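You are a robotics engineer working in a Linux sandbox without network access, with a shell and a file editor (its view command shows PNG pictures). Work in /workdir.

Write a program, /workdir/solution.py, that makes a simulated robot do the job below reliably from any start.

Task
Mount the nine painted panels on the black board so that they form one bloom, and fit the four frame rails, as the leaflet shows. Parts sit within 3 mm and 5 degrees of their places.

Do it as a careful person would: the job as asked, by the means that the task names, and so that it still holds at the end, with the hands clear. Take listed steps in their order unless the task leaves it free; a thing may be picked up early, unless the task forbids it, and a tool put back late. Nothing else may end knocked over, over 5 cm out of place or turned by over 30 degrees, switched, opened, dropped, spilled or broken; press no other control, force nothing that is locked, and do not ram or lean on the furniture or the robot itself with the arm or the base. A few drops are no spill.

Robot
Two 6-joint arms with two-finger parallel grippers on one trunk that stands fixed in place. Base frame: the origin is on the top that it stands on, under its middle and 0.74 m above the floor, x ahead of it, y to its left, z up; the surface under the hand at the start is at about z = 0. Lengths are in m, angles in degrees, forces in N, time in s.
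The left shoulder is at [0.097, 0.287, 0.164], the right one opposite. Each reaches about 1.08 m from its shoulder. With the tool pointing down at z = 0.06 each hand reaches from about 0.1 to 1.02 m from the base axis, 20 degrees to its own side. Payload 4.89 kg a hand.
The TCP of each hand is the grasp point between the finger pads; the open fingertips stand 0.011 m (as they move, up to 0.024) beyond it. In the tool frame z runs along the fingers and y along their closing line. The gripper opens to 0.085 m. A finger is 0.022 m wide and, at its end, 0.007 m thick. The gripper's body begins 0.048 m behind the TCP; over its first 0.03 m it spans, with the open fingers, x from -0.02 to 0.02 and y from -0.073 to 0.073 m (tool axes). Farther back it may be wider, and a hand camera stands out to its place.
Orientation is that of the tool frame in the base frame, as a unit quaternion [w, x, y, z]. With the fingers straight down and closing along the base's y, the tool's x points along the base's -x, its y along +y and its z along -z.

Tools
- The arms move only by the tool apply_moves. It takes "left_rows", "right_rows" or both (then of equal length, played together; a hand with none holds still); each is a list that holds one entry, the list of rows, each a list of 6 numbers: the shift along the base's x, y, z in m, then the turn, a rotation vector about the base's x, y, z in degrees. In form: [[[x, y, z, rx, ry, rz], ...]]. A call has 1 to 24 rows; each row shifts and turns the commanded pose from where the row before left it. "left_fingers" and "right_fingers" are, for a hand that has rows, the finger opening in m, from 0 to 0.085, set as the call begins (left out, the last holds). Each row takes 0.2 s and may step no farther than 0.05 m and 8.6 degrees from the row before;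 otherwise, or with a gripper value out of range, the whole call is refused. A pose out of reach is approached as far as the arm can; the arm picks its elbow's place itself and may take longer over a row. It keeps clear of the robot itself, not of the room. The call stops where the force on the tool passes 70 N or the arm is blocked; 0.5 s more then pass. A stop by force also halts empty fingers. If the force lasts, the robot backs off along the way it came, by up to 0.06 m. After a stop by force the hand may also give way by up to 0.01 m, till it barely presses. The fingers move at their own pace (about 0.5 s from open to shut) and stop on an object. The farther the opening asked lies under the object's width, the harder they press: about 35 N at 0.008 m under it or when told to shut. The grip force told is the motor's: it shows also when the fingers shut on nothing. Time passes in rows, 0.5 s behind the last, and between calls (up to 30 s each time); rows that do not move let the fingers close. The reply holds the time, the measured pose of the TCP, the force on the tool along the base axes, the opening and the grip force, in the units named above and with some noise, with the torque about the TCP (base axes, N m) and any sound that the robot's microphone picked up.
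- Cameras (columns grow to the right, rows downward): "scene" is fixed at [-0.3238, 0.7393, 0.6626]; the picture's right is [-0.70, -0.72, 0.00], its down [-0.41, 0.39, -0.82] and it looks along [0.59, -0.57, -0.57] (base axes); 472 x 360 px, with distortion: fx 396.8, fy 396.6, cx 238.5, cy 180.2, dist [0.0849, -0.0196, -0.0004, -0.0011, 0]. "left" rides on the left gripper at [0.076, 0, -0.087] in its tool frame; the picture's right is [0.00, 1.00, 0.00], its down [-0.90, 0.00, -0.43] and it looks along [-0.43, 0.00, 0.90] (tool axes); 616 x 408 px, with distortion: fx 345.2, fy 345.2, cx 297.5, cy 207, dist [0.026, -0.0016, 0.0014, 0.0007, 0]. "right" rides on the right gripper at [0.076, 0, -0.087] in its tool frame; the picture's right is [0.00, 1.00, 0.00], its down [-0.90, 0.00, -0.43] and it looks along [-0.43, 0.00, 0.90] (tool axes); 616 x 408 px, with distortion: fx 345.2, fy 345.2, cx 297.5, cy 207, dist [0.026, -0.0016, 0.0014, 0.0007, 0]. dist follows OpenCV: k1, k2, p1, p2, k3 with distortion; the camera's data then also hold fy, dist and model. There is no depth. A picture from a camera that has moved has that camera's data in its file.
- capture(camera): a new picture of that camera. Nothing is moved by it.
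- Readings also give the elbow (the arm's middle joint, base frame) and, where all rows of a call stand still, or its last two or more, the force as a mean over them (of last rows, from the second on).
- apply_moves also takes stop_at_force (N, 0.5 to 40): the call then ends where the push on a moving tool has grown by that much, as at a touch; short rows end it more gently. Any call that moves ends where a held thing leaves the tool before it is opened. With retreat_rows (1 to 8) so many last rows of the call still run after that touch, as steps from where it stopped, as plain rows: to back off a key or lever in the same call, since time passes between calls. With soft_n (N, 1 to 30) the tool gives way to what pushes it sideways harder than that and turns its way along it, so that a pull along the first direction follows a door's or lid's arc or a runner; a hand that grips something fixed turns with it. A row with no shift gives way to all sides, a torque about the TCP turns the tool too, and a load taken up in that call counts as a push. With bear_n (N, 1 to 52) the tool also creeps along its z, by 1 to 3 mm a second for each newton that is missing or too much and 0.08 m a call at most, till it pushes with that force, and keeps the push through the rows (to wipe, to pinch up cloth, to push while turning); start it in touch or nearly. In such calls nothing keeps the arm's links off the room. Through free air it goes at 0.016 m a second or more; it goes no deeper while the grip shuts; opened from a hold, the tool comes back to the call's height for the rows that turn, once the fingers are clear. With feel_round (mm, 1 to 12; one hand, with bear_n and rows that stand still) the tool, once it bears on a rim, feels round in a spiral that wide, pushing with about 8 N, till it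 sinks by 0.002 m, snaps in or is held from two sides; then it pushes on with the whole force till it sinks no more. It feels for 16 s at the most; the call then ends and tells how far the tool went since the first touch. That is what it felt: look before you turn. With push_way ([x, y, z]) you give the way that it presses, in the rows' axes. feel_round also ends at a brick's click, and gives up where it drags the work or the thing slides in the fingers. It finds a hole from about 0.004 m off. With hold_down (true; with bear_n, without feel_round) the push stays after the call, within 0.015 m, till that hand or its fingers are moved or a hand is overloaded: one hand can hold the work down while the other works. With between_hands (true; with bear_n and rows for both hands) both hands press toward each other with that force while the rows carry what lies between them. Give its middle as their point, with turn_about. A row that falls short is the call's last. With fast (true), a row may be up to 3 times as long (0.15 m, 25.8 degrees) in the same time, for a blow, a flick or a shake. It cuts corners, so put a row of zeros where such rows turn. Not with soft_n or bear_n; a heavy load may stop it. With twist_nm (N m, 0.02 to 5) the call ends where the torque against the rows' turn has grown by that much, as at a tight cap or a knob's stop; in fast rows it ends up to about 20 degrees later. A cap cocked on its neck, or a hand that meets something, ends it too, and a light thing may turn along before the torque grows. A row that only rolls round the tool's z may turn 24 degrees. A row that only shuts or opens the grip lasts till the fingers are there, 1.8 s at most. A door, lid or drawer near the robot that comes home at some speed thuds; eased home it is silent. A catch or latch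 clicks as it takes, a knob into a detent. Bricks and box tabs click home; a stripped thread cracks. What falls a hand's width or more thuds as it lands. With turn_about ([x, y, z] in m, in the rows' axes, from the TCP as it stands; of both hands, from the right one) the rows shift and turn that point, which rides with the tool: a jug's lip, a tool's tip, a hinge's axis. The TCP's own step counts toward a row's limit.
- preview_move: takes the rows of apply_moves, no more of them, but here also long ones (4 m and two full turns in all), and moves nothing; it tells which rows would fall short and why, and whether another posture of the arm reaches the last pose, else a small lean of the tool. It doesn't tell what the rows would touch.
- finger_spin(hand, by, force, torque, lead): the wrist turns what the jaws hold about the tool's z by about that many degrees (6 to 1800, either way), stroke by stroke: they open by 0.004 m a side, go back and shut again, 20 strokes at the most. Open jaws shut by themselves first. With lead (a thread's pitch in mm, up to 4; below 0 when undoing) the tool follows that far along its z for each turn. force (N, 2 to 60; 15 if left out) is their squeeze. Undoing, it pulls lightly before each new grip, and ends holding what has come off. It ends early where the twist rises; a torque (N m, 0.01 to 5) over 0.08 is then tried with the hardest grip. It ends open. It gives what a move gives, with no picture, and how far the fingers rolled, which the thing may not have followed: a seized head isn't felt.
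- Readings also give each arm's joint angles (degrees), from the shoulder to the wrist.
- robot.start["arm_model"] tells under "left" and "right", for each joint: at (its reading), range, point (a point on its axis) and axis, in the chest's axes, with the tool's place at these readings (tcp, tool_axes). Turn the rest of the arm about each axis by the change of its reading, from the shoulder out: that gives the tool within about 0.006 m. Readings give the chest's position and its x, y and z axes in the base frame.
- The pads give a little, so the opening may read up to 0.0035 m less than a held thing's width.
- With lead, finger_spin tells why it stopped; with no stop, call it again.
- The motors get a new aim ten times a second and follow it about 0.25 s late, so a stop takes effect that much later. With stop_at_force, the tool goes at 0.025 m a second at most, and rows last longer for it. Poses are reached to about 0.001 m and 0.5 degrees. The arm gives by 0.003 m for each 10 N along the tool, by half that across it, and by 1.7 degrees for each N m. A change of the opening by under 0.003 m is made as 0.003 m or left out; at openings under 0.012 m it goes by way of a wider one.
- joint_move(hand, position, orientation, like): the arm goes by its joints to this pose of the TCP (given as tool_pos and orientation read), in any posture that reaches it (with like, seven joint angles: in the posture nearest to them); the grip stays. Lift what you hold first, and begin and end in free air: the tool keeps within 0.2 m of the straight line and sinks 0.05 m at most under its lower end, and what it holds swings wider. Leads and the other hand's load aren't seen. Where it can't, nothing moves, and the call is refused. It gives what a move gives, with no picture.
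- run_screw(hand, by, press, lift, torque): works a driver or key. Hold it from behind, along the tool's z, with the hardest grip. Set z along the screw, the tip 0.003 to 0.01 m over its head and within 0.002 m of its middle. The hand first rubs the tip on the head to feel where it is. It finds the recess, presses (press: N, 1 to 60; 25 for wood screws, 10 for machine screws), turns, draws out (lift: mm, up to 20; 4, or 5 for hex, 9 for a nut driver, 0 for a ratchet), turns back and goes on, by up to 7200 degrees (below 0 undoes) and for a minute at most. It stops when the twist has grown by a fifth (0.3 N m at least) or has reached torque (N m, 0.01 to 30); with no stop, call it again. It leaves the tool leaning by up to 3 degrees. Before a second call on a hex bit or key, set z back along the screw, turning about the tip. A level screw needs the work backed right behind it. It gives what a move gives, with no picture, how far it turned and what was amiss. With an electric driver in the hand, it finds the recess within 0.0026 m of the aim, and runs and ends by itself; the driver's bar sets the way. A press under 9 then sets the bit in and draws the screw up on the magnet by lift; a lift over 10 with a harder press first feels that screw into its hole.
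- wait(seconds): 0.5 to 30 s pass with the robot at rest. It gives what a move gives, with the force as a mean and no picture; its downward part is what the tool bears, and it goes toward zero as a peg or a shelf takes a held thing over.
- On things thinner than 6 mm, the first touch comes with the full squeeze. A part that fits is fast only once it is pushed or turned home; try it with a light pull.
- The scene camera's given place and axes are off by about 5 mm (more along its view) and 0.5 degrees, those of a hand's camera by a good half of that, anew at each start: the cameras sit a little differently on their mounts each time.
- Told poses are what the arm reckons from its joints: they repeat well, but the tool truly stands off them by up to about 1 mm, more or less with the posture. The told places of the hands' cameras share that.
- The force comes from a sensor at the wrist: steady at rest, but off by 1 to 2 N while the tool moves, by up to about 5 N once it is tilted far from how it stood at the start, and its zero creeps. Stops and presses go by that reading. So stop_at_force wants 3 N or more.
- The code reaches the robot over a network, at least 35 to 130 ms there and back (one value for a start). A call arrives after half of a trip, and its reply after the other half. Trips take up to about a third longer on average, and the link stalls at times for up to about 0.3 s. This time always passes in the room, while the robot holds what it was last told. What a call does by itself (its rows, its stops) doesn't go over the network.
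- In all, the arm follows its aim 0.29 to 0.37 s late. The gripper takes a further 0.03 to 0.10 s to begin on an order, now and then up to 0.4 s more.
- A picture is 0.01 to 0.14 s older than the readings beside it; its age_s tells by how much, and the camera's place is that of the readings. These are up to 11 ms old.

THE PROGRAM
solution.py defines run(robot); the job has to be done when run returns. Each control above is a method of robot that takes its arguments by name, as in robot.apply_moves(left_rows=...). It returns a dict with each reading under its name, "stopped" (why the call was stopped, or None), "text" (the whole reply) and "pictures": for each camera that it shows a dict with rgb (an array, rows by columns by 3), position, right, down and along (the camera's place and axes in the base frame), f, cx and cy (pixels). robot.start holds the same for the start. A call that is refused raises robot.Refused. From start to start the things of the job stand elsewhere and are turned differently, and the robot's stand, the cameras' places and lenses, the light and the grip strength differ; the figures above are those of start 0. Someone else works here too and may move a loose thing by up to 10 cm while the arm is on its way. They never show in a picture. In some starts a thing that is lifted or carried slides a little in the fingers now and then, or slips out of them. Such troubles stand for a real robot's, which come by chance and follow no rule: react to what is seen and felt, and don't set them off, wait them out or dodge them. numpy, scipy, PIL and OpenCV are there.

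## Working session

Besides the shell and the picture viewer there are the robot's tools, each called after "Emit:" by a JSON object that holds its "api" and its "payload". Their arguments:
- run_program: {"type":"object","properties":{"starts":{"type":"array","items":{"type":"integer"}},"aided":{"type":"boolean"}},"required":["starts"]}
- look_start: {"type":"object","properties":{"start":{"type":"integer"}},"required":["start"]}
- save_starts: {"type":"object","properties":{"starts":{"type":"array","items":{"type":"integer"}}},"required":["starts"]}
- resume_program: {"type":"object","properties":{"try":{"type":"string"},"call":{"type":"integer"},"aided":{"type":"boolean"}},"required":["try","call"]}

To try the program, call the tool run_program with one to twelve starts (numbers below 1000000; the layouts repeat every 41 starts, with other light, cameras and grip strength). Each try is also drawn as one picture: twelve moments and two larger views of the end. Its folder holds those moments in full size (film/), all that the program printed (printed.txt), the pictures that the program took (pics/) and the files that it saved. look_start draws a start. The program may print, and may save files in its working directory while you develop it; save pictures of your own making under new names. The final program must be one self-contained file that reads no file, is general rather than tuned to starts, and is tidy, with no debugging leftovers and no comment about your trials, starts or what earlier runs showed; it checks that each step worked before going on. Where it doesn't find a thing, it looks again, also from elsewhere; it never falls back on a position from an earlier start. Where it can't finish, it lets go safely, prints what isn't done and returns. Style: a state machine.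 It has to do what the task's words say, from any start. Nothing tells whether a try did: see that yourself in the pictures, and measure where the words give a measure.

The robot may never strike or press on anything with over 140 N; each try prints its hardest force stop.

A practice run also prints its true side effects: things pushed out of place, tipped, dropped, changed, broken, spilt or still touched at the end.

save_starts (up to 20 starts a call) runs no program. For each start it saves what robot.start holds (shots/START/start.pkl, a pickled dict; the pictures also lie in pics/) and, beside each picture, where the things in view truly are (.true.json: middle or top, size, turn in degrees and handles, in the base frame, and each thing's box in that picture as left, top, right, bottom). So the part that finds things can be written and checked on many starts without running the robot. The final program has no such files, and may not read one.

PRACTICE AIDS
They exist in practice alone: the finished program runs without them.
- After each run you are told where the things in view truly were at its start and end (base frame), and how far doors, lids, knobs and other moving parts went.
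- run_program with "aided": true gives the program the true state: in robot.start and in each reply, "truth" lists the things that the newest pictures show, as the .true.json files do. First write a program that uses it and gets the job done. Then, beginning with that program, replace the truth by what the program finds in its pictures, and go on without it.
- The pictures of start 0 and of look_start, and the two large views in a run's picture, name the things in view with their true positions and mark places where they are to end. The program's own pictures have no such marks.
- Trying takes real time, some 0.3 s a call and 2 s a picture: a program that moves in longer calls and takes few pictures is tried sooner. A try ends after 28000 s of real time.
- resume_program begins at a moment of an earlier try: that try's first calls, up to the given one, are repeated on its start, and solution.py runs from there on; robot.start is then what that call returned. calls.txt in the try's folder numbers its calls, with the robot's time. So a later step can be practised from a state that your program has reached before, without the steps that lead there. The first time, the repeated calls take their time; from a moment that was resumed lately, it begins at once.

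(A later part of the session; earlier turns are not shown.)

Emit:
{"api": "run_program", "payload": {"starts": [844,845,846,847,848,849,850,851,852,853,854,855]}}

```text
start 844: the program ran to its end; ended at 808 s after 466 calls; force stops 0; side effects: none; picture: runs/049_start844/film.png
truly, at the start (base frame, m): painted panel middle [0.139, -0.021, 0.009], turned -73.0 degrees; painted panel middle [0.419, 0.204, 0.009], turned 179.0 degrees; painted panel middle [0.524, 0.2, 0.009], turned -49.0 degrees; painted panel middle [0.428, 0.103, 0.009], turned -116.0 degrees; painted panel middle [0.366, 0.304, 0.009], turned 43.0 degrees; painted panel middle [0.095, 0.202, 0.009], turned 78.0 degrees; painted panel middle [0.208, 0.138, 0.009], turned 56.0 degrees; painted panel middle [0.599, 0.3, 0.009], turned 144.0 degrees; painted panel middle [0.352, 0.135, 0.009], turned 54.0 degrees; short frame rail middle [0.339, -0.45, 0.011], turned -177.0 degrees; long frame rail middle [0.304, -0.287, 0.011], turned 11.0 degrees; short frame rail middle [0.308, -0.354, 0.011], turned 1.0 degrees; long frame rail middle [0.332, -0.395, 0.011], turned 0.0 degrees; clock leaflet middle [0.646, -0.75, 0.133], turned -90.0 degrees; poured clock face middle [0.337, -0.53, 0.034], turned -70.0 degrees; framing leaflet middle [0.589, -0.064, 0.133], turned -87.0 degrees
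truly, at the end (base frame, m): painted panel middle [0.386, -0.006, 0.018], turned -91.0 degrees; painted panel middle [0.387, -0.066, 0.018], turned -90.0 degrees; painted panel middle [0.387, -0.13, 0.018], turned -90.0 degrees; painted panel middle [0.326, -0.006, 0.018], turned -90.0 degrees; painted panel middle [0.326, -0.066, 0.018], turned -90.0 degrees; painted panel middle [0.326, -0.13, 0.018], turned -90.0 degrees; painted panel middle [0.271, -0.006, 0.018], turned -90.0 degrees; painted panel middle [0.271, -0.066, 0.018], turned -90.0 degrees; painted panel middle [0.271, -0.131, 0.018], turned -89.0 degrees; short frame rail middle [0.331, 0.034, 0.02], turned -180.0 degrees; long frame rail middle [0.233, -0.071, 0.02], turned 90.0 degrees; short frame rail middle [0.332, -0.176, 0.02], turned 0.0 degrees; long frame rail middle [0.43, -0.071, 0.02], turned -90.0 degrees; back board middle [0.331, -0.071, 0.016], turned -90.0 degrees; framing leaflet middle [0.589, -0.064, 0.133], turned -87.0 degrees
grasp: the fingers did not close on panel 1
All panels and rails are seated.

start 845: the program ran to its end; ended at 702 s after 449 calls; force stops 0; side effects: none; picture: runs/049_start845/film.png
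truly, at the start (base frame, m): painted panel middle [0.386, 0.221, 0.009], turned -164.0 degrees; painted panel middle [0.315, 0.388, 0.009], turned -25.0 degrees; painted panel middle [0.425, 0.451, 0.009], turned -48.0 degrees; painted panel middle [0.562, 0.33, 0.009], turned 177.0 degrees; painted panel middle [0.197, 0.447, 0.009], turned 7.0 degrees; painted panel middle [0.292, 0.287, 0.009], turned 21.0 degrees; painted panel middle [0.472, 0.189, 0.009], turned -3.0 degrees; painted panel middle [0.463, 0.298, 0.009], turned 62.0 degrees; short frame rail middle [0.238, -0.158, 0.011], turned 179.0 degrees; long frame rail middle [0.361, -0.202, 0.011], turned -5.0 degrees; short frame rail middle [0.333, -0.249, 0.011], turned 1.0 degrees; long frame rail middle [0.363, -0.289, 0.011], turned -2.0 degrees; framing leaflet middle [0.634, 0.028, 0.133], turned -92.0 degrees; poured clock face middle [0.337, -0.43, 0.034], turned -70.0 degrees; back board middle [0.332, 0.03, 0.016], turned -90.0 degrees
truly, at the end (base frame, m): painted panel middle [0.388, 0.095, 0.018], turned -91.0 degrees; painted panel middle [0.388, 0.034, 0.018], turned -90.0 degrees; painted panel middle [0.388, -0.031, 0.018], turned -90.0 degrees; painted panel middle [0.327, 0.094, 0.018], turned -90.0 degrees; painted panel middle [0.327, 0.034, 0.018], turned -90.0 degrees; painted panel middle [0.327, -0.031, 0.018], turned -90.0 degrees; painted panel middle [0.272, 0.094, 0.018], turned -90.0 degrees; painted panel middle [0.272, 0.034, 0.018], turned -90.0 degrees; painted panel middle [0.272, -0.031, 0.018], turned -91.0 degrees; short frame rail middle [0.333, -0.076, 0.02], turned -180.0 degrees; long frame rail middle [0.431, 0.03, 0.02], turned -90.0 degrees;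 short frame rail middle [0.333, 0.135, 0.02], turned 0.0 degrees; long frame rail middle [0.234, 0.03, 0.02], turned 90.0 degrees; back board middle [0.333, 0.029, 0.016], turned -90.0 degrees; framing leaflet middle [0.634, 0.028, 0.133], turned -92.0 degrees
All panels and rails are seated.

start 846: the program ran to its end; ended at 641 s after 430 calls; force stops 0; side effects: none; picture: runs/049_start846/film.png
truly, at the start (base frame, m): painted panel middle [0.54, 0.292, 0.009], turned 102.0 degrees; painted panel middle [0.209, 0.434, 0.009], turned -45.0 degrees; painted panel middle [0.321, 0.266, 0.009], turned 146.0 degrees; painted panel middle [0.434, 0.213, 0.009], turned 42.0 degrees; painted panel middle [0.214, 0.318, 0.009], turned 167.0 degrees; painted panel middle [0.123, 0.145, 0.009], turned -108.0 degrees; painted panel middle [0.211, 0.245, 0.009], turned 36.0 degrees; painted panel middle [0.583, 0.397, 0.009], turned -58.0 degrees; painted panel middle [0.453, 0.329, 0.009], turned -84.0 degrees; short frame rail middle [0.28, -0.132, 0.011], turned -1.0 degrees; long frame rail middle [0.36, -0.197, 0.011], turned 0.0 degrees; short frame rail middle [0.236, -0.251, 0.011], turned -5.0 degrees; long frame rail middle [0.332, -0.295, 0.011], turned 0.0 degrees; framing leaflet middle [0.637, -0.064, 0.133], turned -83.0 degrees; back board middle [0.332, 0.03, 0.016], turned -90.0 degrees; poured clock face middle [0.337, -0.43, 0.034], turned -70.0 degrees
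truly, at the end (base frame, m): painted panel middle [0.387, 0.094, 0.018], turned -90.0 degrees; painted panel middle [0.386, 0.034, 0.018], turned -90.0 degrees; painted panel middle [0.387, -0.031, 0.018], turned -89.0 degrees; painted panel middle [0.326, 0.094, 0.018], turned -90.0 degrees; painted panel middle [0.326, 0.034, 0.018], turned -91.0 degrees; painted panel middle [0.326, -0.03, 0.018], turned -90.0 degrees; painted panel middle [0.271, 0.095, 0.018], turned -90.0 degrees; painted panel middle [0.271, 0.035, 0.018], turned -90.0 degrees; painted panel middle [0.271, -0.031, 0.018], turned -90.0 degrees; short frame rail middle [0.331, -0.076, 0.02], turned 0.0 degrees; long frame rail middle [0.43, 0.029, 0.02], turned 90.0 degrees; short frame rail middle [0.331, 0.135, 0.02], turned 0.0 degrees; long frame rail middle [0.233, 0.03, 0.02], turned 90.0 degrees; back board middle [0.331, 0.029, 0.016], turned -90.0 degrees; framing leaflet middle [0.637, -0.064, 0.133], turned -83.0 degrees
grasp: the fingers did not close on panel 9
All panels and rails are seated.

start 847: the program ran to its end; ended at 1338 s after 721 calls; force stops 0; side effects: none; picture: runs/049_start847/film.png
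truly, at the start (base frame, m): painted panel middle [0.491, -0.057, 0.009], turned 22.0 degrees; painted panel middle [0.416, 0.324, 0.009], turned 63.0 degrees; painted panel middle [0.313, 0.305, 0.009], turned 147.0 degrees; painted panel middle [0.142, 0.291, 0.009], turned 55.0 degrees; painted panel middle [0.254, 0.209, 0.009], turned 34.0 degrees; painted panel middle [0.614, 0.348, 0.009], turned -76.0 degrees; painted panel middle [0.566, 0.257, 0.009], turned -169.0 degrees; painted panel middle [0.432, 0.166, 0.009], turned -171.0 degrees; painted panel middle [0.411, 0.239, 0.009], turned 42.0 degrees; short frame rail middle [0.382, -0.198, 0.011], turned 4.0 degrees; long frame rail middle [0.267, -0.253, 0.011], turned 2.0 degrees; short frame rail middle [0.342, -0.297, 0.011], turned 1.0 degrees; long frame rail middle [0.318, -0.342, 0.011], turned 2.0 degrees; framing leaflet middle [0.68, -0.012, 0.133], turned -90.0 degrees; back board middle [0.332, -0.02, 0.016], turned -90.0 degrees; poured clock face middle [0.337, -0.48, 0.034], turned -70.0 degrees
truly, at the end (base frame, m): painted panel middle [0.387, 0.044, 0.018], turned -90.0 degrees; painted panel middle [0.388, -0.016, 0.018], turned -90.0 degrees; painted panel middle [0.388, -0.081, 0.018], turned -90.0 degrees; painted panel middle [0.327, 0.044, 0.018], turned -89.0 degrees; painted panel middle [0.327, -0.016, 0.018], turned -90.0 degrees; painted panel middle [0.327, -0.08, 0.018], turned -89.0 degrees; painted panel middle [0.271, 0.044, 0.018], turned -90.0 degrees; painted panel middle [0.272, -0.016, 0.018], turned -90.0 degrees; painted panel middle [0.272, -0.081, 0.018], turned -89.0 degrees; short frame rail middle [0.332, -0.126, 0.02], turned 0.0 degrees; long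 frame rail middle [0.234, -0.021, 0.02], turned 90.0 degrees; short frame rail middle [0.331, 0.085, 0.02], turned 0.0 degrees; long frame rail middle [0.43, -0.02, 0.02], turned -90.0 degrees; back board middle [0.332, -0.021, 0.016], turned -90.0 degrees; poured clock face middle [0.337, -0.48, 0.034], turned -70.0 degrees; drying puck middle [0.337, -0.48, 0.015], turned -90.0 degrees
carry: the left arm did not get through: stopped in row 18 (left hand): the held thing left the tool; the commanded pose is now the measured one
carry: the left arm did not get through: stopped in row 4 (left hand): the held thing left the tool; the commanded pose is now the measured one
panel 3 doesn't sit in its seat
align: the left arm did not get through: out of reach
slide: no way to take panel 3 to its seat
carry: the right arm did not get through: stopped in row 9 (right hand): the held thing left the tool; the commanded pose is now the measured one
All panels and rails are seated.

start 848: the program ran to its end; ended at 790 s after 511 calls; force stops 0; side effects: none; picture: runs/049_start848/film.png
truly, at the start (base frame, m): painted panel middle [0.357, 0.205, 0.009], turned 7.0 degrees; painted panel middle [0.446, 0.191, 0.009], turned 148.0 degrees; painted panel middle [0.405, 0.107, 0.009], turned 124.0 degrees; painted panel middle [0.415, 0.379, 0.009], turned 20.0 degrees; painted panel middle [0.588, 0.242, 0.009], turned -45.0 degrees; painted panel middle [0.279, 0.279, 0.009], turned 72.0 degrees; painted panel middle [0.478, 0.056, 0.009], turned 125.0 degrees; painted panel middle [0.217, 0.171, 0.009], turned -30.0 degrees; painted panel middle [0.204, 0.377, 0.009], turned 82.0 degrees; short frame rail middle [0.357, -0.246, 0.011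], turned -5.0 degrees; long frame rail middle [0.325, -0.298, 0.011], turned -4.0 degrees; short frame rail middle [0.308, -0.352, 0.011], turned 179.0 degrees; long frame rail middle [0.314, -0.432, 0.011], turned -176.0 degrees; framing leaflet middle [0.662, -0.046, 0.133], turned -93.0 degrees; back board middle [0.332, -0.07, 0.016], turned -90.0 degrees
truly, at the end (base frame, m): painted panel middle [0.388, -0.005, 0.018], turned -90.0 degrees; painted panel middle [0.388, -0.064, 0.018], turned -90.0 degrees; painted panel middle [0.388, -0.13, 0.018], turned -90.0 degrees; painted panel middle [0.328, -0.004, 0.018], turned -90.0 degrees; painted panel middle [0.328, -0.064, 0.018], turned -90.0 degrees; painted panel middle [0.328, -0.129, 0.018], turned -90.0 degrees; painted panel middle [0.272, -0.005, 0.018], turned -88.0 degrees; painted panel middle [0.273, -0.064, 0.018], turned -90.0 degrees; painted panel middle [0.272, -0.129, 0.018], turned -90.0 degrees; short frame rail middle [0.333, -0.175, 0.02], turned 0.0 degrees; long frame rail middle [0.234, -0.069, 0.02], turned -90.0 degrees; short frame rail middle [0.333, 0.035, 0.02], turned 180.0 degrees; long frame rail middle [0.431, -0.07, 0.02], turned -90.0 degrees; back board middle [0.333, -0.07, 0.016], turned -90.0 degrees; framing leaflet middle [0.662, -0.046, 0.133], turned -93.0 degrees
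slide: no way to take panel 4 to its seat
All panels and rails are seated.

start 849: the program ran to its end; ended at 741 s after 477 calls; force stops 0; side effects: none; picture: runs/049_start849/film.png
truly, at the start (base frame, m): painted panel middle [0.234, 0.587, 0.009], turned -133.0 degrees; painted panel middle [0.316, 0.344, 0.009], turned -37.0 degrees; painted panel middle [0.364, 0.559, 0.009], turned -147.0 degrees; painted panel middle [0.207, 0.307, 0.009], turned -178.0 degrees; painted panel middle [0.286, 0.442, 0.009], turned 13.0 degrees; painted panel middle [0.439, 0.304, 0.009], turned -83.0 degrees; painted panel middle [0.187, 0.443, 0.009], turned 64.0 degrees; painted panel middle [0.46, 0.474, 0.009], turned -45.0 degrees; short frame rail middle [0.129, 0.058, 0.011], turned -80.0 degrees; long frame rail middle [0.322, -0.088, 0.011], turned 9.0 degrees; short frame rail middle [0.28, -0.148, 0.011], turned 0.0 degrees; long frame rail middle [0.267, -0.188, 0.011], turned -2.0 degrees; back board middle [0.282, 0.13, 0.016], turned -90.0 degrees; framing leaflet middle [0.591, 0.195, 0.133], turned -93.0 degrees
truly, at the end (base frame, m): painted panel middle [0.337, 0.195, 0.018], turned -90.0 degrees; painted panel middle [0.337, 0.135, 0.018], turned -91.0 degrees; painted panel middle [0.337, 0.07, 0.018], turned -89.0 degrees; painted panel middle [0.277, 0.195, 0.018], turned -90.0 degrees; painted panel middle [0.277, 0.136, 0.018], turned -90.0 degrees; painted panel middle [0.277, 0.07, 0.018], turned -90.0 degrees; painted panel middle [0.221, 0.195, 0.018], turned -90.0 degrees; painted panel middle [0.221, 0.136, 0.018], turned -90.0 degrees; painted panel middle [0.221, 0.071, 0.018], turned -90.0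 degrees; short frame rail middle [0.281, 0.025, 0.02], turned 0.0 degrees; long frame rail middle [0.38, 0.13, 0.02], turned 90.0 degrees; short frame rail middle [0.281, 0.235, 0.02], turned 180.0 degrees; long frame rail middle [0.183, 0.131, 0.02], turned 90.0 degrees; back board middle [0.281, 0.13, 0.016], turned -90.0 degrees; framing leaflet middle [0.591, 0.195, 0.133], turned -93.0 degrees
grasp: the fingers did not close on panel 4
All panels and rails are seated.

start 850: the program ran to its end; ended at 846 s after 492 calls; force stops 0; side effects: none; picture: runs/049_start850/film.png
truly, at the start (base frame, m): painted panel middle [0.137, 0.134, 0.009], turned -17.0 degrees; painted panel middle [0.202, 0.101, 0.009], turned -176.0 degrees; painted panel middle [0.205, 0.298, 0.009], turned -44.0 degrees; painted panel middle [0.56, 0.178, 0.009], turned 62.0 degrees; painted panel middle [0.083, 0.227, 0.009], turned -76.0 degrees; painted panel middle [0.154, -0.064, 0.009], turned -69.0 degrees; painted panel middle [0.412, 0.087, 0.009], turned -14.0 degrees; painted panel middle [0.37, 0.214, 0.009], turned 121.0 degrees; short frame rail middle [0.267, -0.239, 0.011], turned -11.0 degrees; long frame rail middle [0.289, -0.299, 0.011], turned 178.0 degrees; short frame rail middle [0.311, -0.351, 0.011], turned -8.0 degrees; long frame rail middle [0.483, -0.431, 0.011], turned 12.0 degrees; framing leaflet middle [0.65, -0.108, 0.133], turned -93.0 degrees; clock leaflet middle [0.646, -0.75, 0.133], turned -90.0 degrees; back board middle [0.332, -0.07, 0.016], turned -90.0 degrees; poured clock face middle [0.337, -0.53, 0.034], turned -70.0 degrees
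truly, at the end (base frame, m): painted panel middle [0.387, -0.005, 0.018], turned -90.0 degrees; painted panel middle [0.387, -0.066, 0.018], turned -90.0 degrees; painted panel middle [0.387, -0.131, 0.018], turned -89.0 degrees; painted panel middle [0.326, -0.006, 0.018], turned -89.0 degrees; painted panel middle [0.326, -0.066, 0.018], turned -90.0 degrees; painted panel middle [0.326, -0.131, 0.018], turned -90.0 degrees; painted panel middle [0.271, -0.006, 0.018], turned -90.0 degrees; painted panel middle [0.271, -0.066, 0.018], turned -89.0 degrees; painted panel middle [0.271, -0.131, 0.018], turned -90.0 degrees; short frame rail middle [0.331, -0.176, 0.02], turned 0.0 degrees; long frame rail middle [0.233, -0.071, 0.02], turned -90.0 degrees; short frame rail middle [0.331, 0.034, 0.02], turned 0.0 degrees; long frame rail middle [0.43, -0.071, 0.02], turned 90.0 degrees; back board middle [0.331, -0.071, 0.016], turned -90.0 degrees; framing leaflet middle [0.65, -0.108, 0.133], turned -93.0 degrees
All panels and rails are seated.

start 851: the program ran to its end; ended at 737 s after 478 calls; force stops 0; side effects: none; picture: runs/049_start851/film.png
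truly, at the start (base frame, m): painted panel middle [0.502, -0.054, 0.009], turned 41.0 degrees; painted panel middle [0.223, 0.094, 0.009], turned 152.0 degrees; painted panel middle [0.291, 0.294, 0.009], turned 37.0 degrees; painted panel middle [0.123, 0.146, 0.009], turned 126.0 degrees; painted panel middle [0.125, 0.03, 0.009], turned 55.0 degrees; painted panel middle [0.344, 0.394, 0.009], turned 158.0 degrees; painted panel middle [0.177, -0.063, 0.009], turned -157.0 degrees; painted panel middle [0.512, 0.247, 0.009], turned -83.0 degrees; short frame rail middle [0.411, -0.227, 0.011], turned 4.0 degrees; long frame rail middle [0.321, -0.291, 0.011], turned -2.0 degrees; short frame rail middle [0.332, -0.331, 0.011], turned 0.0 degrees; long frame rail middle [0.324, -0.389, 0.011], turned -2.0 degrees; framing leaflet middle [0.657, -0.079, 0.133], turned -86.0 degrees; poured clock face middle [0.337, -0.53, 0.034], turned -70.0 degrees; clock leaflet middle [0.646, -0.75, 0.133], turned -90.0 degrees; back board middle [0.332, -0.07, 0.016], turned -90.0 degrees
truly, at the end (base frame, m): painted panel middle [0.387, -0.004, 0.018], turned -90.0 degrees; painted panel middle [0.387, -0.065, 0.018], turned -90.0 degrees; painted panel middle [0.387, -0.129, 0.018], turned -90.0 degrees; painted panel middle [0.326, -0.005, 0.018], turned -90.0 degrees; painted panel middle [0.326, -0.064, 0.018], turned -90.0 degrees; painted panel middle [0.327, -0.13, 0.018], turned -90.0 degrees; painted panel middle [0.271, -0.004, 0.018], turned -89.0 degrees; painted panel middle [0.272, -0.065, 0.018], turned -90.0 degrees; painted panel middle [0.271, -0.13, 0.018], turned -90.0 degrees; short frame rail middle [0.332, -0.175, 0.02], turned 0.0 degrees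; long frame rail middle [0.233, -0.07, 0.02], turned 90.0 degrees; short frame rail middle [0.331, 0.036, 0.02], turned 0.0 degrees; long frame rail middle [0.43, -0.069, 0.02], turned 90.0 degrees; back board middle [0.332, -0.069, 0.016], turned -90.0 degrees; framing leaflet middle [0.657, -0.079, 0.133], turned -86.0 degrees
grasp: the fingers did not close on panel 8
lift: the right arm did not get through: stopped in row 5 (right hand): the held thing left the tool; the commanded pose is now the measured one
All panels and rails are seated.

start 852: the program ran to its end; ended at 765 s after 481 calls; force stops 0; side effects: none; picture: runs/049_start852/film.png
truly, at the start (base frame, m): painted panel middle [0.221, 0.171, 0.009], turned 92.0 degrees; painted panel middle [0.215, 0.427, 0.009], turned -84.0 degrees; painted panel middle [0.296, 0.269, 0.009], turned -16.0 degrees; painted panel middle [0.307, 0.407, 0.009], turned 143.0 degrees; painted panel middle [0.533, 0.218, 0.009], turned 162.0 degrees; painted panel middle [0.106, 0.091, 0.009], turned 16.0 degrees; painted panel middle [0.312, 0.193, 0.009], turned 6.0 degrees; painted panel middle [0.013, 0.135, 0.009], turned 137.0 degrees; painted panel middle [0.403, 0.232, 0.009], turned 80.0 degrees; short frame rail middle [0.287, -0.206, 0.011], turned -10.0 degrees; long frame rail middle [0.087, -0.072, 0.011], turned -83.0 degrees; short frame rail middle [0.263, -0.317, 0.011], turned 4.0 degrees; long frame rail middle [0.297, -0.399, 0.011], turned -174.0 degrees; framing leaflet middle [0.576, -0.074, 0.133], turned -76.0 degrees; back board middle [0.282, -0.02, 0.016], turned -90.0 degrees
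truly, at the end (base frame, m): painted panel middle [0.338, 0.044, 0.018], turned -90.0 degrees; painted panel middle [0.338, -0.015, 0.018], turned -90.0 degrees; painted panel middle [0.338, -0.08, 0.018], turned -90.0 degrees; painted panel middle [0.277, 0.044, 0.018], turned -90.0 degrees; painted panel middle [0.277, -0.016, 0.018], turned -90.0 degrees; painted panel middle [0.278, -0.08, 0.018], turned -90.0 degrees; painted panel middle [0.222, 0.044, 0.018], turned -90.0 degrees; painted panel middle [0.222, -0.016, 0.018], turned -90.0 degrees; painted panel middle [0.223, -0.081, 0.018], turned -90.0 degrees; short frame rail middle [0.283, -0.126, 0.02], turned 0.0 degrees; long frame rail middle [0.184, -0.021, 0.02], turned -90.0 degrees; short frame rail middle [0.282, 0.085, 0.02], turned 0.0 degrees; long frame rail middle [0.381, -0.02, 0.02], turned -90.0 degrees; back board middle [0.283, -0.021, 0.016], turned -90.0 degrees; framing leaflet middle [0.576, -0.074, 0.133], turned -76.0 degrees
All panels and rails are seated.

start 853: the program ran to its end; ended at 669 s after 431 calls; force stops 0; side effects: none; picture: runs/049_start853/film.png
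truly, at the start (base frame, m): painted panel middle [0.251, 0.811, 0.009], turned 127.0 degrees; painted panel middle [0.386, 0.925, 0.009], turned 100.0 degrees; painted panel middle [0.064, 0.628, 0.009], turned -178.0 degrees; painted panel middle [0.389, 0.838, 0.009], turned -99.0 degrees; painted panel middle [0.538, 0.822, 0.009], turned -180.0 degrees; painted panel middle [0.406, 0.725, 0.009], turned 83.0 degrees; painted panel middle [0.095, 0.791, 0.009], turned 116.0 degrees; painted panel middle [0.135, 0.894, 0.009], turned -71.0 degrees; painted panel middle [0.493, 0.744, 0.009], turned 110.0 degrees; short frame rail middle [0.346, 0.366, 0.011], turned -164.0 degrees; long frame rail middle [0.267, 0.294, 0.011], turned -2.0 degrees; short frame rail middle [0.318, 0.22, 0.011], turned 2.0 degrees; long frame rail middle [0.194, 0.183, 0.011], turned 0.0 degrees; poured clock face middle [0.337, 0.07, 0.034], turned -70.0 degrees; clock leaflet middle [0.646, -0.15, 0.133], turned -90.0 degrees; clock case middle [0.357, -0.15, 0.021], turned -90.0 degrees
truly, at the end (base frame, m): painted panel middle [0.388, 0.594, 0.018], turned -90.0 degrees; painted panel middle [0.388, 0.535, 0.018], turned -90.0 degrees; painted panel middle [0.388, 0.47, 0.018], turned -90.0 degrees; painted panel middle [0.327, 0.594, 0.018], turned -90.0 degrees; painted panel middle [0.327, 0.534, 0.018], turned -90.0 degrees; painted panel middle [0.328, 0.47, 0.018], turned -90.0 degrees; painted panel middle [0.273, 0.594, 0.018], turned -90.0 degrees; painted panel middle [0.272, 0.534, 0.018], turned -90.0 degrees; painted panel middle [0.272, 0.47, 0.018], turned -89.0 degrees; short frame rail middle [0.333, 0.424, 0.02], turned -180.0 degrees; long frame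 rail middle [0.235, 0.529, 0.02], turned 90.0 degrees; short frame rail middle [0.333, 0.635, 0.02], turned 0.0 degrees; long frame rail middle [0.431, 0.529, 0.02], turned 90.0 degrees; back board middle [0.333, 0.53, 0.016], turned -90.0 degrees; framing leaflet middle [0.615, 0.454, 0.133], turned -96.0 degrees; peg board middle [0.283, -0.38, 0.01], turned -90.0 degrees
All panels and rails are seated.

start 854: the program ran to its end; ended at 746 s after 449 calls; force stops 0; side effects: none; picture: runs/049_start854/film.png
truly, at the start (base frame, m): painted panel middle [0.193, 0.241, 0.009], turned 78.0 degrees; painted panel middle [0.255, 0.406, 0.009], turned 52.0 degrees; painted panel middle [0.48, 0.152, 0.009], turned 163.0 degrees; painted panel middle [0.066, 0.182, 0.009], turned 81.0 degrees; painted panel middle [0.378, 0.175, 0.009], turned 172.0 degrees; painted panel middle [0.293, 0.206, 0.009], turned -164.0 degrees; painted panel middle [0.172, 0.318, 0.009], turned -104.0 degrees; painted panel middle [0.317, 0.291, 0.009], turned 153.0 degrees; painted panel middle [0.181, 0.12, 0.009], turned 170.0 degrees; short frame rail middle [0.142, -0.197, 0.011], turned -5.0 degrees; long frame rail middle [0.345, -0.249, 0.011], turned 3.0 degrees; short frame rail middle [0.332, -0.296, 0.011], turned 0.0 degrees; long frame rail middle [0.349, -0.335, 0.011], turned 3.0 degrees; framing leaflet middle [0.665, -0.094, 0.133], turned -87.0 degrees; back board middle [0.332, -0.02, 0.016], turned -90.0 degrees
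truly, at the end (base frame, m): painted panel middle [0.387, 0.045, 0.018], turned -90.0 degrees; painted panel middle [0.387, -0.014, 0.018], turned -89.0 degrees; painted panel middle [0.387, -0.079, 0.018], turned -90.0 degrees; painted panel middle [0.326, 0.045, 0.018], turned -90.0 degrees; painted panel middle [0.327, -0.014, 0.018], turned -90.0 degrees; painted panel middle [0.327, -0.079, 0.018], turned -90.0 degrees; painted panel middle [0.272, 0.045, 0.018], turned -90.0 degrees; painted panel middle [0.272, -0.015, 0.018], turned -90.0 degrees; painted panel middle [0.272, -0.079, 0.018], turned -89.0 degrees; short frame rail middle [0.332, 0.086, 0.02], turned 0.0 degrees; long frame rail middle [0.43, -0.019, 0.02], turned 90.0 degrees; short frame rail middle [0.333, -0.125, 0.02], turned 0.0 degrees; long frame rail middle [0.234, -0.019, 0.02], turned 90.0 degrees; back board middle [0.332, -0.019, 0.016], turned -90.0 degrees; framing leaflet middle [0.665, -0.094, 0.133], turned -87.0 degrees
grasp: the fingers did not close on panel 3
All panels and rails are seated.

start 855: the program ran to its end; ended at 774 s after 478 calls; force stops 0; side effects: none; picture: runs/049_start855/film.png
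truly, at the start (base frame, m): painted panel middle [0.159, 0.331, 0.009], turned 102.0 degrees; painted panel middle [0.108, 0.003, 0.009], turned 164.0 degrees; painted panel middle [0.298, 0.453, 0.009], turned 40.0 degrees; painted panel middle [0.599, 0.197, 0.009], turned -35.0 degrees; painted panel middle [0.324, 0.171, 0.009], turned 94.0 degrees; painted panel middle [0.419, 0.292, 0.009], turned -20.0 degrees; painted panel middle [0.389, 0.209, 0.009], turned -94.0 degrees; painted panel middle [0.336, 0.34, 0.009], turned 161.0 degrees; painted panel middle [0.489, 0.216, 0.009], turned -103.0 degrees; short frame rail middle [0.396, -0.192, 0.011], turned -170.0 degrees; long frame rail middle [0.316, -0.253, 0.011], turned 2.0 degrees; short frame rail middle [0.332, -0.296, 0.011], turned 0.0 degrees; long frame rail middle [0.359, -0.338, 0.011], turned 2.0 degrees; framing leaflet middle [0.66, -0.151, 0.133], turned -96.0 degrees; back board middle [0.332, -0.02, 0.016], turned -90.0 degrees; poured clock face middle [0.337, -0.48, 0.034], turned -70.0 degrees
truly, at the end (base frame, m): painted panel middle [0.387, 0.046, 0.018], turned -90.0 degrees; painted panel middle [0.387, -0.014, 0.018], turned -90.0 degrees; painted panel middle [0.387, -0.08, 0.018], turned -89.0 degrees; painted panel middle [0.326, 0.045, 0.018], turned -90.0 degrees; painted panel middle [0.326, -0.014, 0.018], turned -90.0 degrees; painted panel middle [0.326, -0.079, 0.018], turned -90.0 degrees; painted panel middle [0.271, 0.046, 0.018], turned -92.0 degrees; painted panel middle [0.271, -0.014, 0.018], turned -90.0 degrees; painted panel middle [0.271, -0.079, 0.018], turned -90.0 degrees; short frame rail middle [0.331, -0.125, 0.02], turned 180.0 degrees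; long frame rail middle [0.233, -0.019, 0.02], turned 90.0 degrees; short frame rail middle [0.332, 0.086, 0.02], turned 0.0 degrees; long frame rail middle [0.43, -0.019, 0.02], turned 90.0 degrees; back board middle [0.331, -0.019, 0.016], turned -90.0 degrees; framing leaflet middle [0.66, -0.151, 0.133], turned -96.0 degrees
carry: the left arm did not get through: stopped in row 9 (left hand): the held thing left the tool; the commanded pose is now the measured one
panel 3 doesn't sit in its seat
grasp: the fingers did not close on panel 6
All panels and rails are seated.
```

View /workdir/runs/049_start847/film.png

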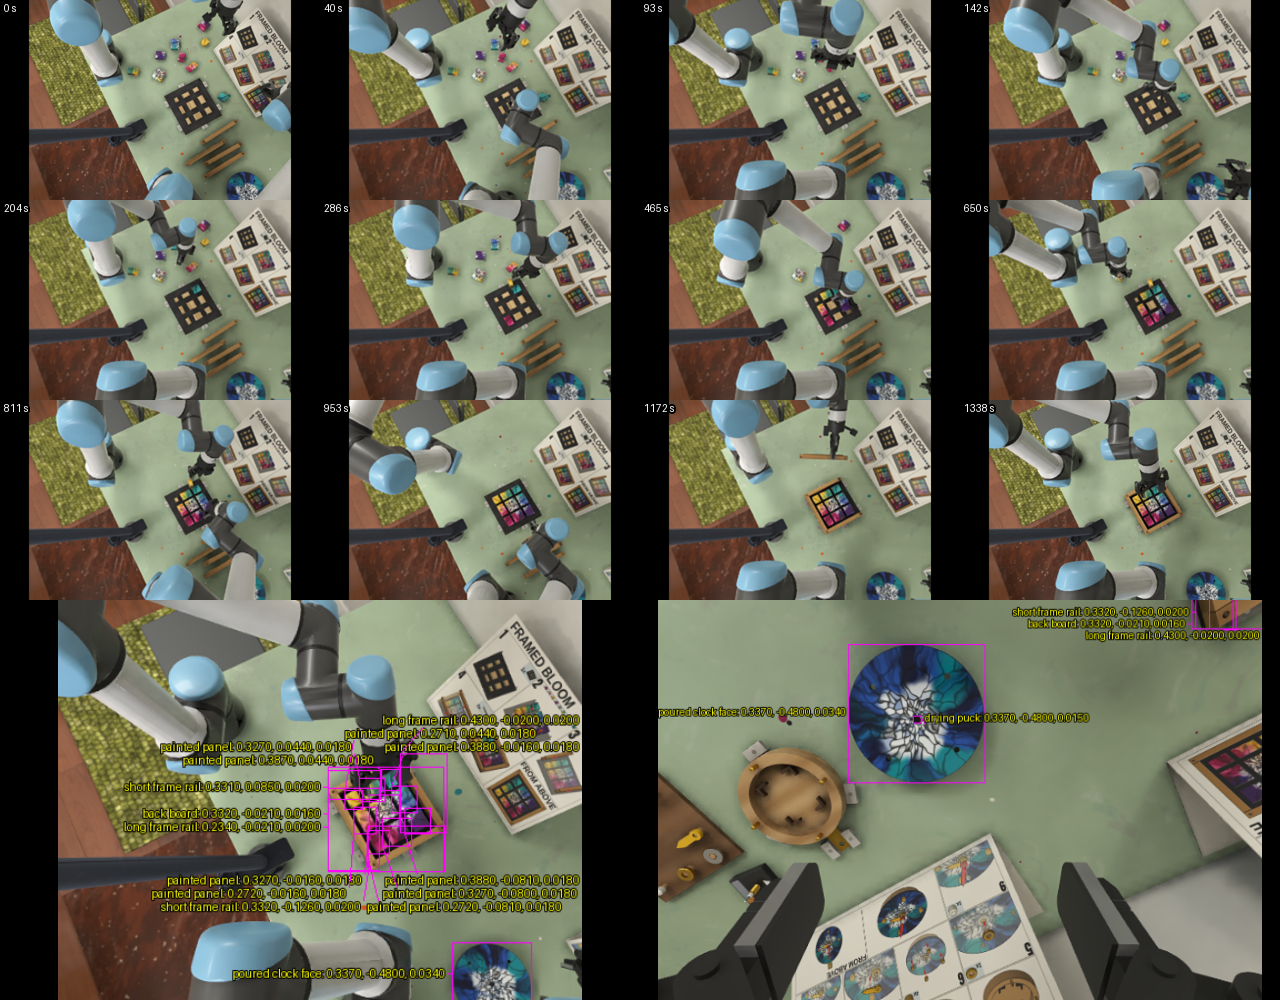

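Emit:
{"api": "run_program", "payload": {"starts": [856,857,858,859,860]}}

```text
start 856: the program ran to its end; ended at 775 s after 460 calls; force stops 0; side effects: none; picture: runs/050_start856/film.png
truly, at the start (base frame, m): painted panel middle [0.499, 0.046, 0.009], turned -95.0 degrees; painted panel middle [0.472, 0.252, 0.009], turned 34.0 degrees; painted panel middle [0.489, 0.152, 0.009], turned -140.0 degrees; painted panel middle [0.334, 0.232, 0.009], turned -174.0 degrees; painted panel middle [0.121, -0.016, 0.009], turned -164.0 degrees; painted panel middle [0.307, 0.47, 0.009], turned 28.0 degrees; painted panel middle [0.452, 0.477, 0.009], turned -173.0 degrees; painted panel middle [0.233, 0.246, 0.009], turned -41.0 degrees; short frame rail middle [0.358, -0.146, 0.011], turned 2.0 degrees; long frame rail middle [0.342, -0.2, 0.011], turned -5.0 degrees; short frame rail middle [0.336, -0.244, 0.011], turned 0.0 degrees; long frame rail middle [0.324, -0.289, 0.011], turned 2.0 degrees; framing leaflet middle [0.647, -0.032, 0.133], turned -92.0 degrees; poured clock face middle [0.337, -0.43, 0.034], turned -70.0 degrees; drying puck middle [0.337, -0.43, 0.015], turned -90.0 degrees; back board middle [0.332, 0.03, 0.016], turned -90.0 degrees
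truly, at the end (base frame, m): painted panel middle [0.388, 0.094, 0.018], turned -90.0 degrees; painted panel middle [0.387, 0.034, 0.018], turned -90.0 degrees; painted panel middle [0.387, -0.031, 0.018], turned -90.0 degrees; painted panel middle [0.327, 0.094, 0.018], turned -90.0 degrees; painted panel middle [0.327, 0.034, 0.018], turned -90.0 degrees; painted panel middle [0.326, -0.031, 0.018], turned -90.0 degrees; painted panel middle [0.272, 0.095, 0.018], turned -90.0 degrees; painted panel middle [0.272, 0.035, 0.018], turned -91.0 degrees; painted panel middle [0.271, -0.03, 0.018], turned -89.0 degrees; short frame rail middle [0.332, -0.076, 0.02], turned 0.0 degrees; long frame rail middle [0.43, 0.029, 0.02], turned -90.0 degrees; short frame rail middle [0.333, 0.135, 0.02], turned 0.0 degrees; long frame rail middle [0.234, 0.03, 0.02], turned 90.0 degrees; back board middle [0.332, 0.029, 0.016], turned -90.0 degrees; poured clock face middle [0.337, -0.43, 0.034], turned -70.0 degrees; framing leaflet middle [0.647, -0.032, 0.133], turned -92.0 degrees
grasp: the fingers did not close on panel 8
All panels and rails are seated.

start 857: the program ran to its end; ended at 883 s after 508 calls; force stops 0; side effects: none; picture: runs/050_start857/film.png
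truly, at the start (base frame, m): painted panel middle [0.075, -0.097, 0.009], turned 134.0 degrees; painted panel middle [0.1, 0.014, 0.009], turned 49.0 degrees; painted panel middle [0.357, 0.186, 0.009], turned -132.0 degrees; painted panel middle [0.441, 0.032, 0.009], turned 55.0 degrees; painted panel middle [0.063, 0.119, 0.009], turned 144.0 degrees; painted panel middle [0.273, 0.123, 0.009], turned 49.0 degrees; painted panel middle [0.507, 0.154, 0.009], turned -143.0 degrees; painted panel middle [0.018, 0.302, 0.009], turned -37.0 degrees; painted panel middle [0.262, 0.243, 0.009], turned -82.0 degrees; short frame rail middle [0.262, -0.227, 0.011], turned -4.0 degrees; long frame rail middle [0.291, -0.302, 0.011], turned -4.0 degrees; short frame rail middle [0.322, -0.347, 0.011], turned 1.0 degrees; long frame rail middle [0.272, -0.384, 0.011], turned 0.0 degrees; framing leaflet middle [0.593, -0.141, 0.133], turned -89.0 degrees; back board middle [0.282, -0.07, 0.016], turned -90.0 degrees; poured clock face middle [0.287, -0.53, 0.034], turned -70.0 degrees
truly, at the end (base frame, m): painted panel middle [0.337, -0.005, 0.018], turned -89.0 degrees; painted panel middle [0.337, -0.065, 0.018], turned -91.0 degrees; painted panel middle [0.337, -0.13, 0.018], turned -91.0 degrees; painted panel middle [0.277, -0.004, 0.018], turned -90.0 degrees; painted panel middle [0.276, -0.064, 0.018], turned -90.0 degrees; painted panel middle [0.276, -0.129, 0.018], turned -90.0 degrees; painted panel middle [0.221, -0.004, 0.018], turned -91.0 degrees; painted panel middle [0.221, -0.064, 0.018], turned -90.0 degrees; painted panel middle [0.22, -0.129, 0.018], turned -90.0 degrees; short frame rail middle [0.281, -0.175, 0.02], turned 0.0 degrees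; long frame rail middle [0.38, -0.07, 0.02], turned -90.0 degrees; short frame rail middle [0.283, 0.036, 0.02], turned -1.0 degrees; long frame rail middle [0.183, -0.068, 0.02], turned -90.0 degrees; back board middle [0.282, -0.069, 0.016], turned -90.0 degrees; framing leaflet middle [0.593, -0.141, 0.133], turned -89.0 degrees
All panels and rails are seated.

start 858: the program ran to its end; ended at 691 s after 442 calls; force stops 0; side effects: none; picture: runs/050_start858/film.png
truly, at the start (base frame, m): painted panel middle [0.272, 0.29, 0.009], turned -121.0 degrees; painted panel middle [0.485, 0.361, 0.009], turned -125.0 degrees; painted panel middle [0.21, 0.386, 0.009], turned -20.0 degrees; painted panel middle [0.418, 0.216, 0.009], turned 145.0 degrees; painted panel middle [0.128, 0.09, 0.009], turned 66.0 degrees; painted panel middle [0.485, 0.474, 0.009], turned -105.0 degrees; painted panel middle [0.497, 0.178, 0.009], turned -59.0 degrees; painted panel middle [0.374, 0.478, 0.009], turned -32.0 degrees; painted panel middle [0.406, 0.41, 0.009], turned -15.0 degrees; short frame rail middle [0.415, -0.133, 0.011], turned 7.0 degrees; long frame rail middle [0.3, -0.2, 0.011], turned -4.0 degrees; short frame rail middle [0.345, -0.264, 0.011], turned 3.0 degrees; long frame rail middle [0.49, -0.306, 0.011], turned 178.0 degrees; framing leaflet middle [0.645, 0.027, 0.133], turned -91.0 degrees; back board middle [0.332, 0.03, 0.016], turned -90.0 degrees; poured clock face middle [0.337, -0.43, 0.034], turned -70.0 degrees
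truly, at the end (base frame, m): painted panel middle [0.387, 0.096, 0.018], turned -91.0 degrees; painted panel middle [0.387, 0.035, 0.018], turned -90.0 degrees; painted panel middle [0.387, -0.029, 0.018], turned -90.0 degrees; painted panel middle [0.327, 0.096, 0.018], turned -90.0 degrees; painted panel middle [0.326, 0.035, 0.018], turned -90.0 degrees; painted panel middle [0.326, -0.029, 0.018], turned -90.0 degrees; painted panel middle [0.271, 0.096, 0.018], turned -90.0 degrees; painted panel middle [0.271, 0.035, 0.018], turned -90.0 degrees; painted panel middle [0.271, -0.029, 0.018], turned -90.0 degrees; short frame rail middle [0.331, -0.075, 0.02], turned 0.0 degrees; long frame rail middle [0.234, 0.031, 0.02], turned 90.0 degrees; short frame rail middle [0.332, 0.136, 0.02], turned 0.0 degrees; long frame rail middle [0.43, 0.031, 0.02], turned 90.0 degrees; back board middle [0.331, 0.031, 0.016], turned -90.0 degrees; framing leaflet middle [0.645, 0.027, 0.133], turned -91.0 degrees
grasp: the fingers did not close on panel 4
All panels and rails are seated.

start 859: the program ran to its end; ended at 627 s after 419 calls; force stops 0; side effects: none; picture: runs/050_start859/film.png
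truly, at the start (base frame, m): painted panel middle [0.297, 0.178, 0.009], turned -96.0 degrees; painted panel middle [0.184, 0.225, 0.009], turned 142.0 degrees; painted panel middle [0.447, -0.004, 0.009], turned -48.0 degrees; painted panel middle [0.104, 0.124, 0.009], turned -21.0 degrees; painted panel middle [0.459, 0.221, 0.009], turned 109.0 degrees; painted panel middle [0.517, 0.337, 0.009], turned 141.0 degrees; painted panel middle [0.271, 0.436, 0.009], turned -16.0 degrees; painted panel middle [0.337, 0.243, 0.009], turned -28.0 degrees; short frame rail middle [0.262, -0.176, 0.011], turned -6.0 degrees; long frame rail middle [0.295, -0.238, 0.011], turned 1.0 degrees; short frame rail middle [0.352, -0.293, 0.011], turned 177.0 degrees; long frame rail middle [0.282, -0.352, 0.011], turned 171.0 degrees; framing leaflet middle [0.608, -0.091, 0.133], turned -86.0 degrees; back board middle [0.282, -0.02, 0.016], turned -90.0 degrees; clock leaflet middle [0.596, -0.7, 0.133], turned -90.0 degrees
truly, at the end (base frame, m): painted panel middle [0.337, 0.046, 0.018], turned -90.0 degrees; painted panel middle [0.337, -0.014, 0.018], turned -90.0 degrees; painted panel middle [0.338, -0.08, 0.018], turned -90.0 degrees; painted panel middle [0.276, 0.045, 0.018], turned -90.0 degrees; painted panel middle [0.277, -0.015, 0.018], turned -89.0 degrees; painted panel middle [0.278, -0.08, 0.018], turned -90.0 degrees; painted panel middle [0.221, 0.044, 0.018], turned -90.0 degrees; painted panel middle [0.222, -0.015, 0.018], turned -89.0 degrees; painted panel middle [0.222, -0.081, 0.018], turned -89.0 degrees; short frame rail middle [0.283, -0.125, 0.02], turned 1.0 degrees; long frame rail middle [0.38, -0.019, 0.02], turned 90.0 degrees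; short frame rail middle [0.282, 0.085, 0.02], turned -180.0 degrees; long frame rail middle [0.184, -0.021, 0.02], turned 91.0 degrees; back board middle [0.282, -0.02, 0.016], turned -90.0 degrees; framing leaflet middle [0.608, -0.091, 0.133], turned -86.0 degrees
All panels and rails are seated.

start 860: the program ran to its end; ended at 712 s after 470 calls; force stops 0; side effects: none; picture: runs/050_start860/film.png
truly, at the start (base frame, m): painted panel middle [0.29, 0.349, 0.009], turned 31.0 degrees; painted panel middle [0.377, 0.358, 0.009], turned 46.0 degrees; painted panel middle [0.475, 0.089, 0.009], turned 164.0 degrees; painted panel middle [0.385, 0.103, 0.009], turned -166.0 degrees; painted panel middle [0.113, -0.044, 0.009], turned 170.0 degrees; painted panel middle [0.218, 0.178, 0.009], turned -129.0 degrees; painted panel middle [0.273, 0.097, 0.009], turned -171.0 degrees; painted panel middle [0.163, 0.087, 0.009], turned -40.0 degrees; painted panel middle [0.308, 0.206, 0.009], turned 59.0 degrees; short frame rail middle [0.33, -0.239, 0.011], turned 10.0 degrees; long frame rail middle [0.301, -0.308, 0.011], turned -1.0 degrees; short frame rail middle [0.336, -0.369, 0.011], turned 5.0 degrees; long frame rail middle [0.452, -0.447, 0.011], turned -173.0 degrees; framing leaflet middle [0.682, -0.005, 0.133], turned -90.0 degrees; poured clock face middle [0.337, -0.53, 0.034], turned -70.0 degrees; back board middle [0.332, -0.07, 0.016], turned -90.0 degrees
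truly, at the end (base frame, m): painted panel middle [0.387, -0.006, 0.018], turned -92.0 degrees; painted panel middle [0.387, -0.065, 0.018], turned -90.0 degrees; painted panel middle [0.387, -0.131, 0.018], turned -90.0 degrees; painted panel middle [0.327, -0.005, 0.018], turned -90.0 degrees; painted panel middle [0.326, -0.065, 0.018], turned -90.0 degrees; painted panel middle [0.326, -0.13, 0.018], turned -90.0 degrees; painted panel middle [0.271, -0.006, 0.018], turned -90.0 degrees; painted panel middle [0.271, -0.066, 0.018], turned -90.0 degrees; painted panel middle [0.271, -0.13, 0.018], turned -89.0 degrees; short frame rail middle [0.331, -0.176, 0.02], turned 0.0 degrees; long frame rail middle [0.233, -0.071, 0.02], turned -90.0 degrees; short frame rail middle [0.332, 0.035, 0.02], turned 0.0 degrees; long frame rail middle [0.43, -0.071, 0.02], turned -90.0 degrees; back board middle [0.331, -0.071, 0.016], turned -90.0 degrees; framing leaflet middle [0.682, -0.005, 0.133], turned -90.0 degrees
grasp: the fingers did not close on panel 4
All panels and rails are seated.
```

```bash
cd /workdir && R="runs/047_* runs/048_* runs/049_* runs/050_*"; echo tries $(ls -d $R | wc -l); for d in $R; do cmp -s $d/solution.py solution.py || echo DIFF $d; done; for p in "All panels and rails are seated" "held thing left" "has left the fingers" "did not close" "met something" "doesn't sit" "no way to take" "out of reach" "Not done"; do n=0; t=0; for d in $R; do c=$(grep -c "$p" $d/printed.txt); n=$((n+c)); [ $c -gt 0 ] && t=$((t+1)); done; echo "$p: $n times in $t tries"; done; grep -n "dev wrapper\|truth\|pickle" solution.py | wc -l; tail -3 solution.py
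```

```text
tries 41
All panels and rails are seated: 41 times in 41 tries
held thing left: 19 times in 13 tries
has left the fingers: 0 times in 0 tries
did not close: 16 times in 16 tries
met something: 2 times in 2 tries
doesn't sit: 4 times in 3 tries
no way to take: 2 times in 2 tries
out of reach: 1 times in 1 tries
Not done: 0 times in 0 tries
0

def run(robot):
    Job(robot).run()
```

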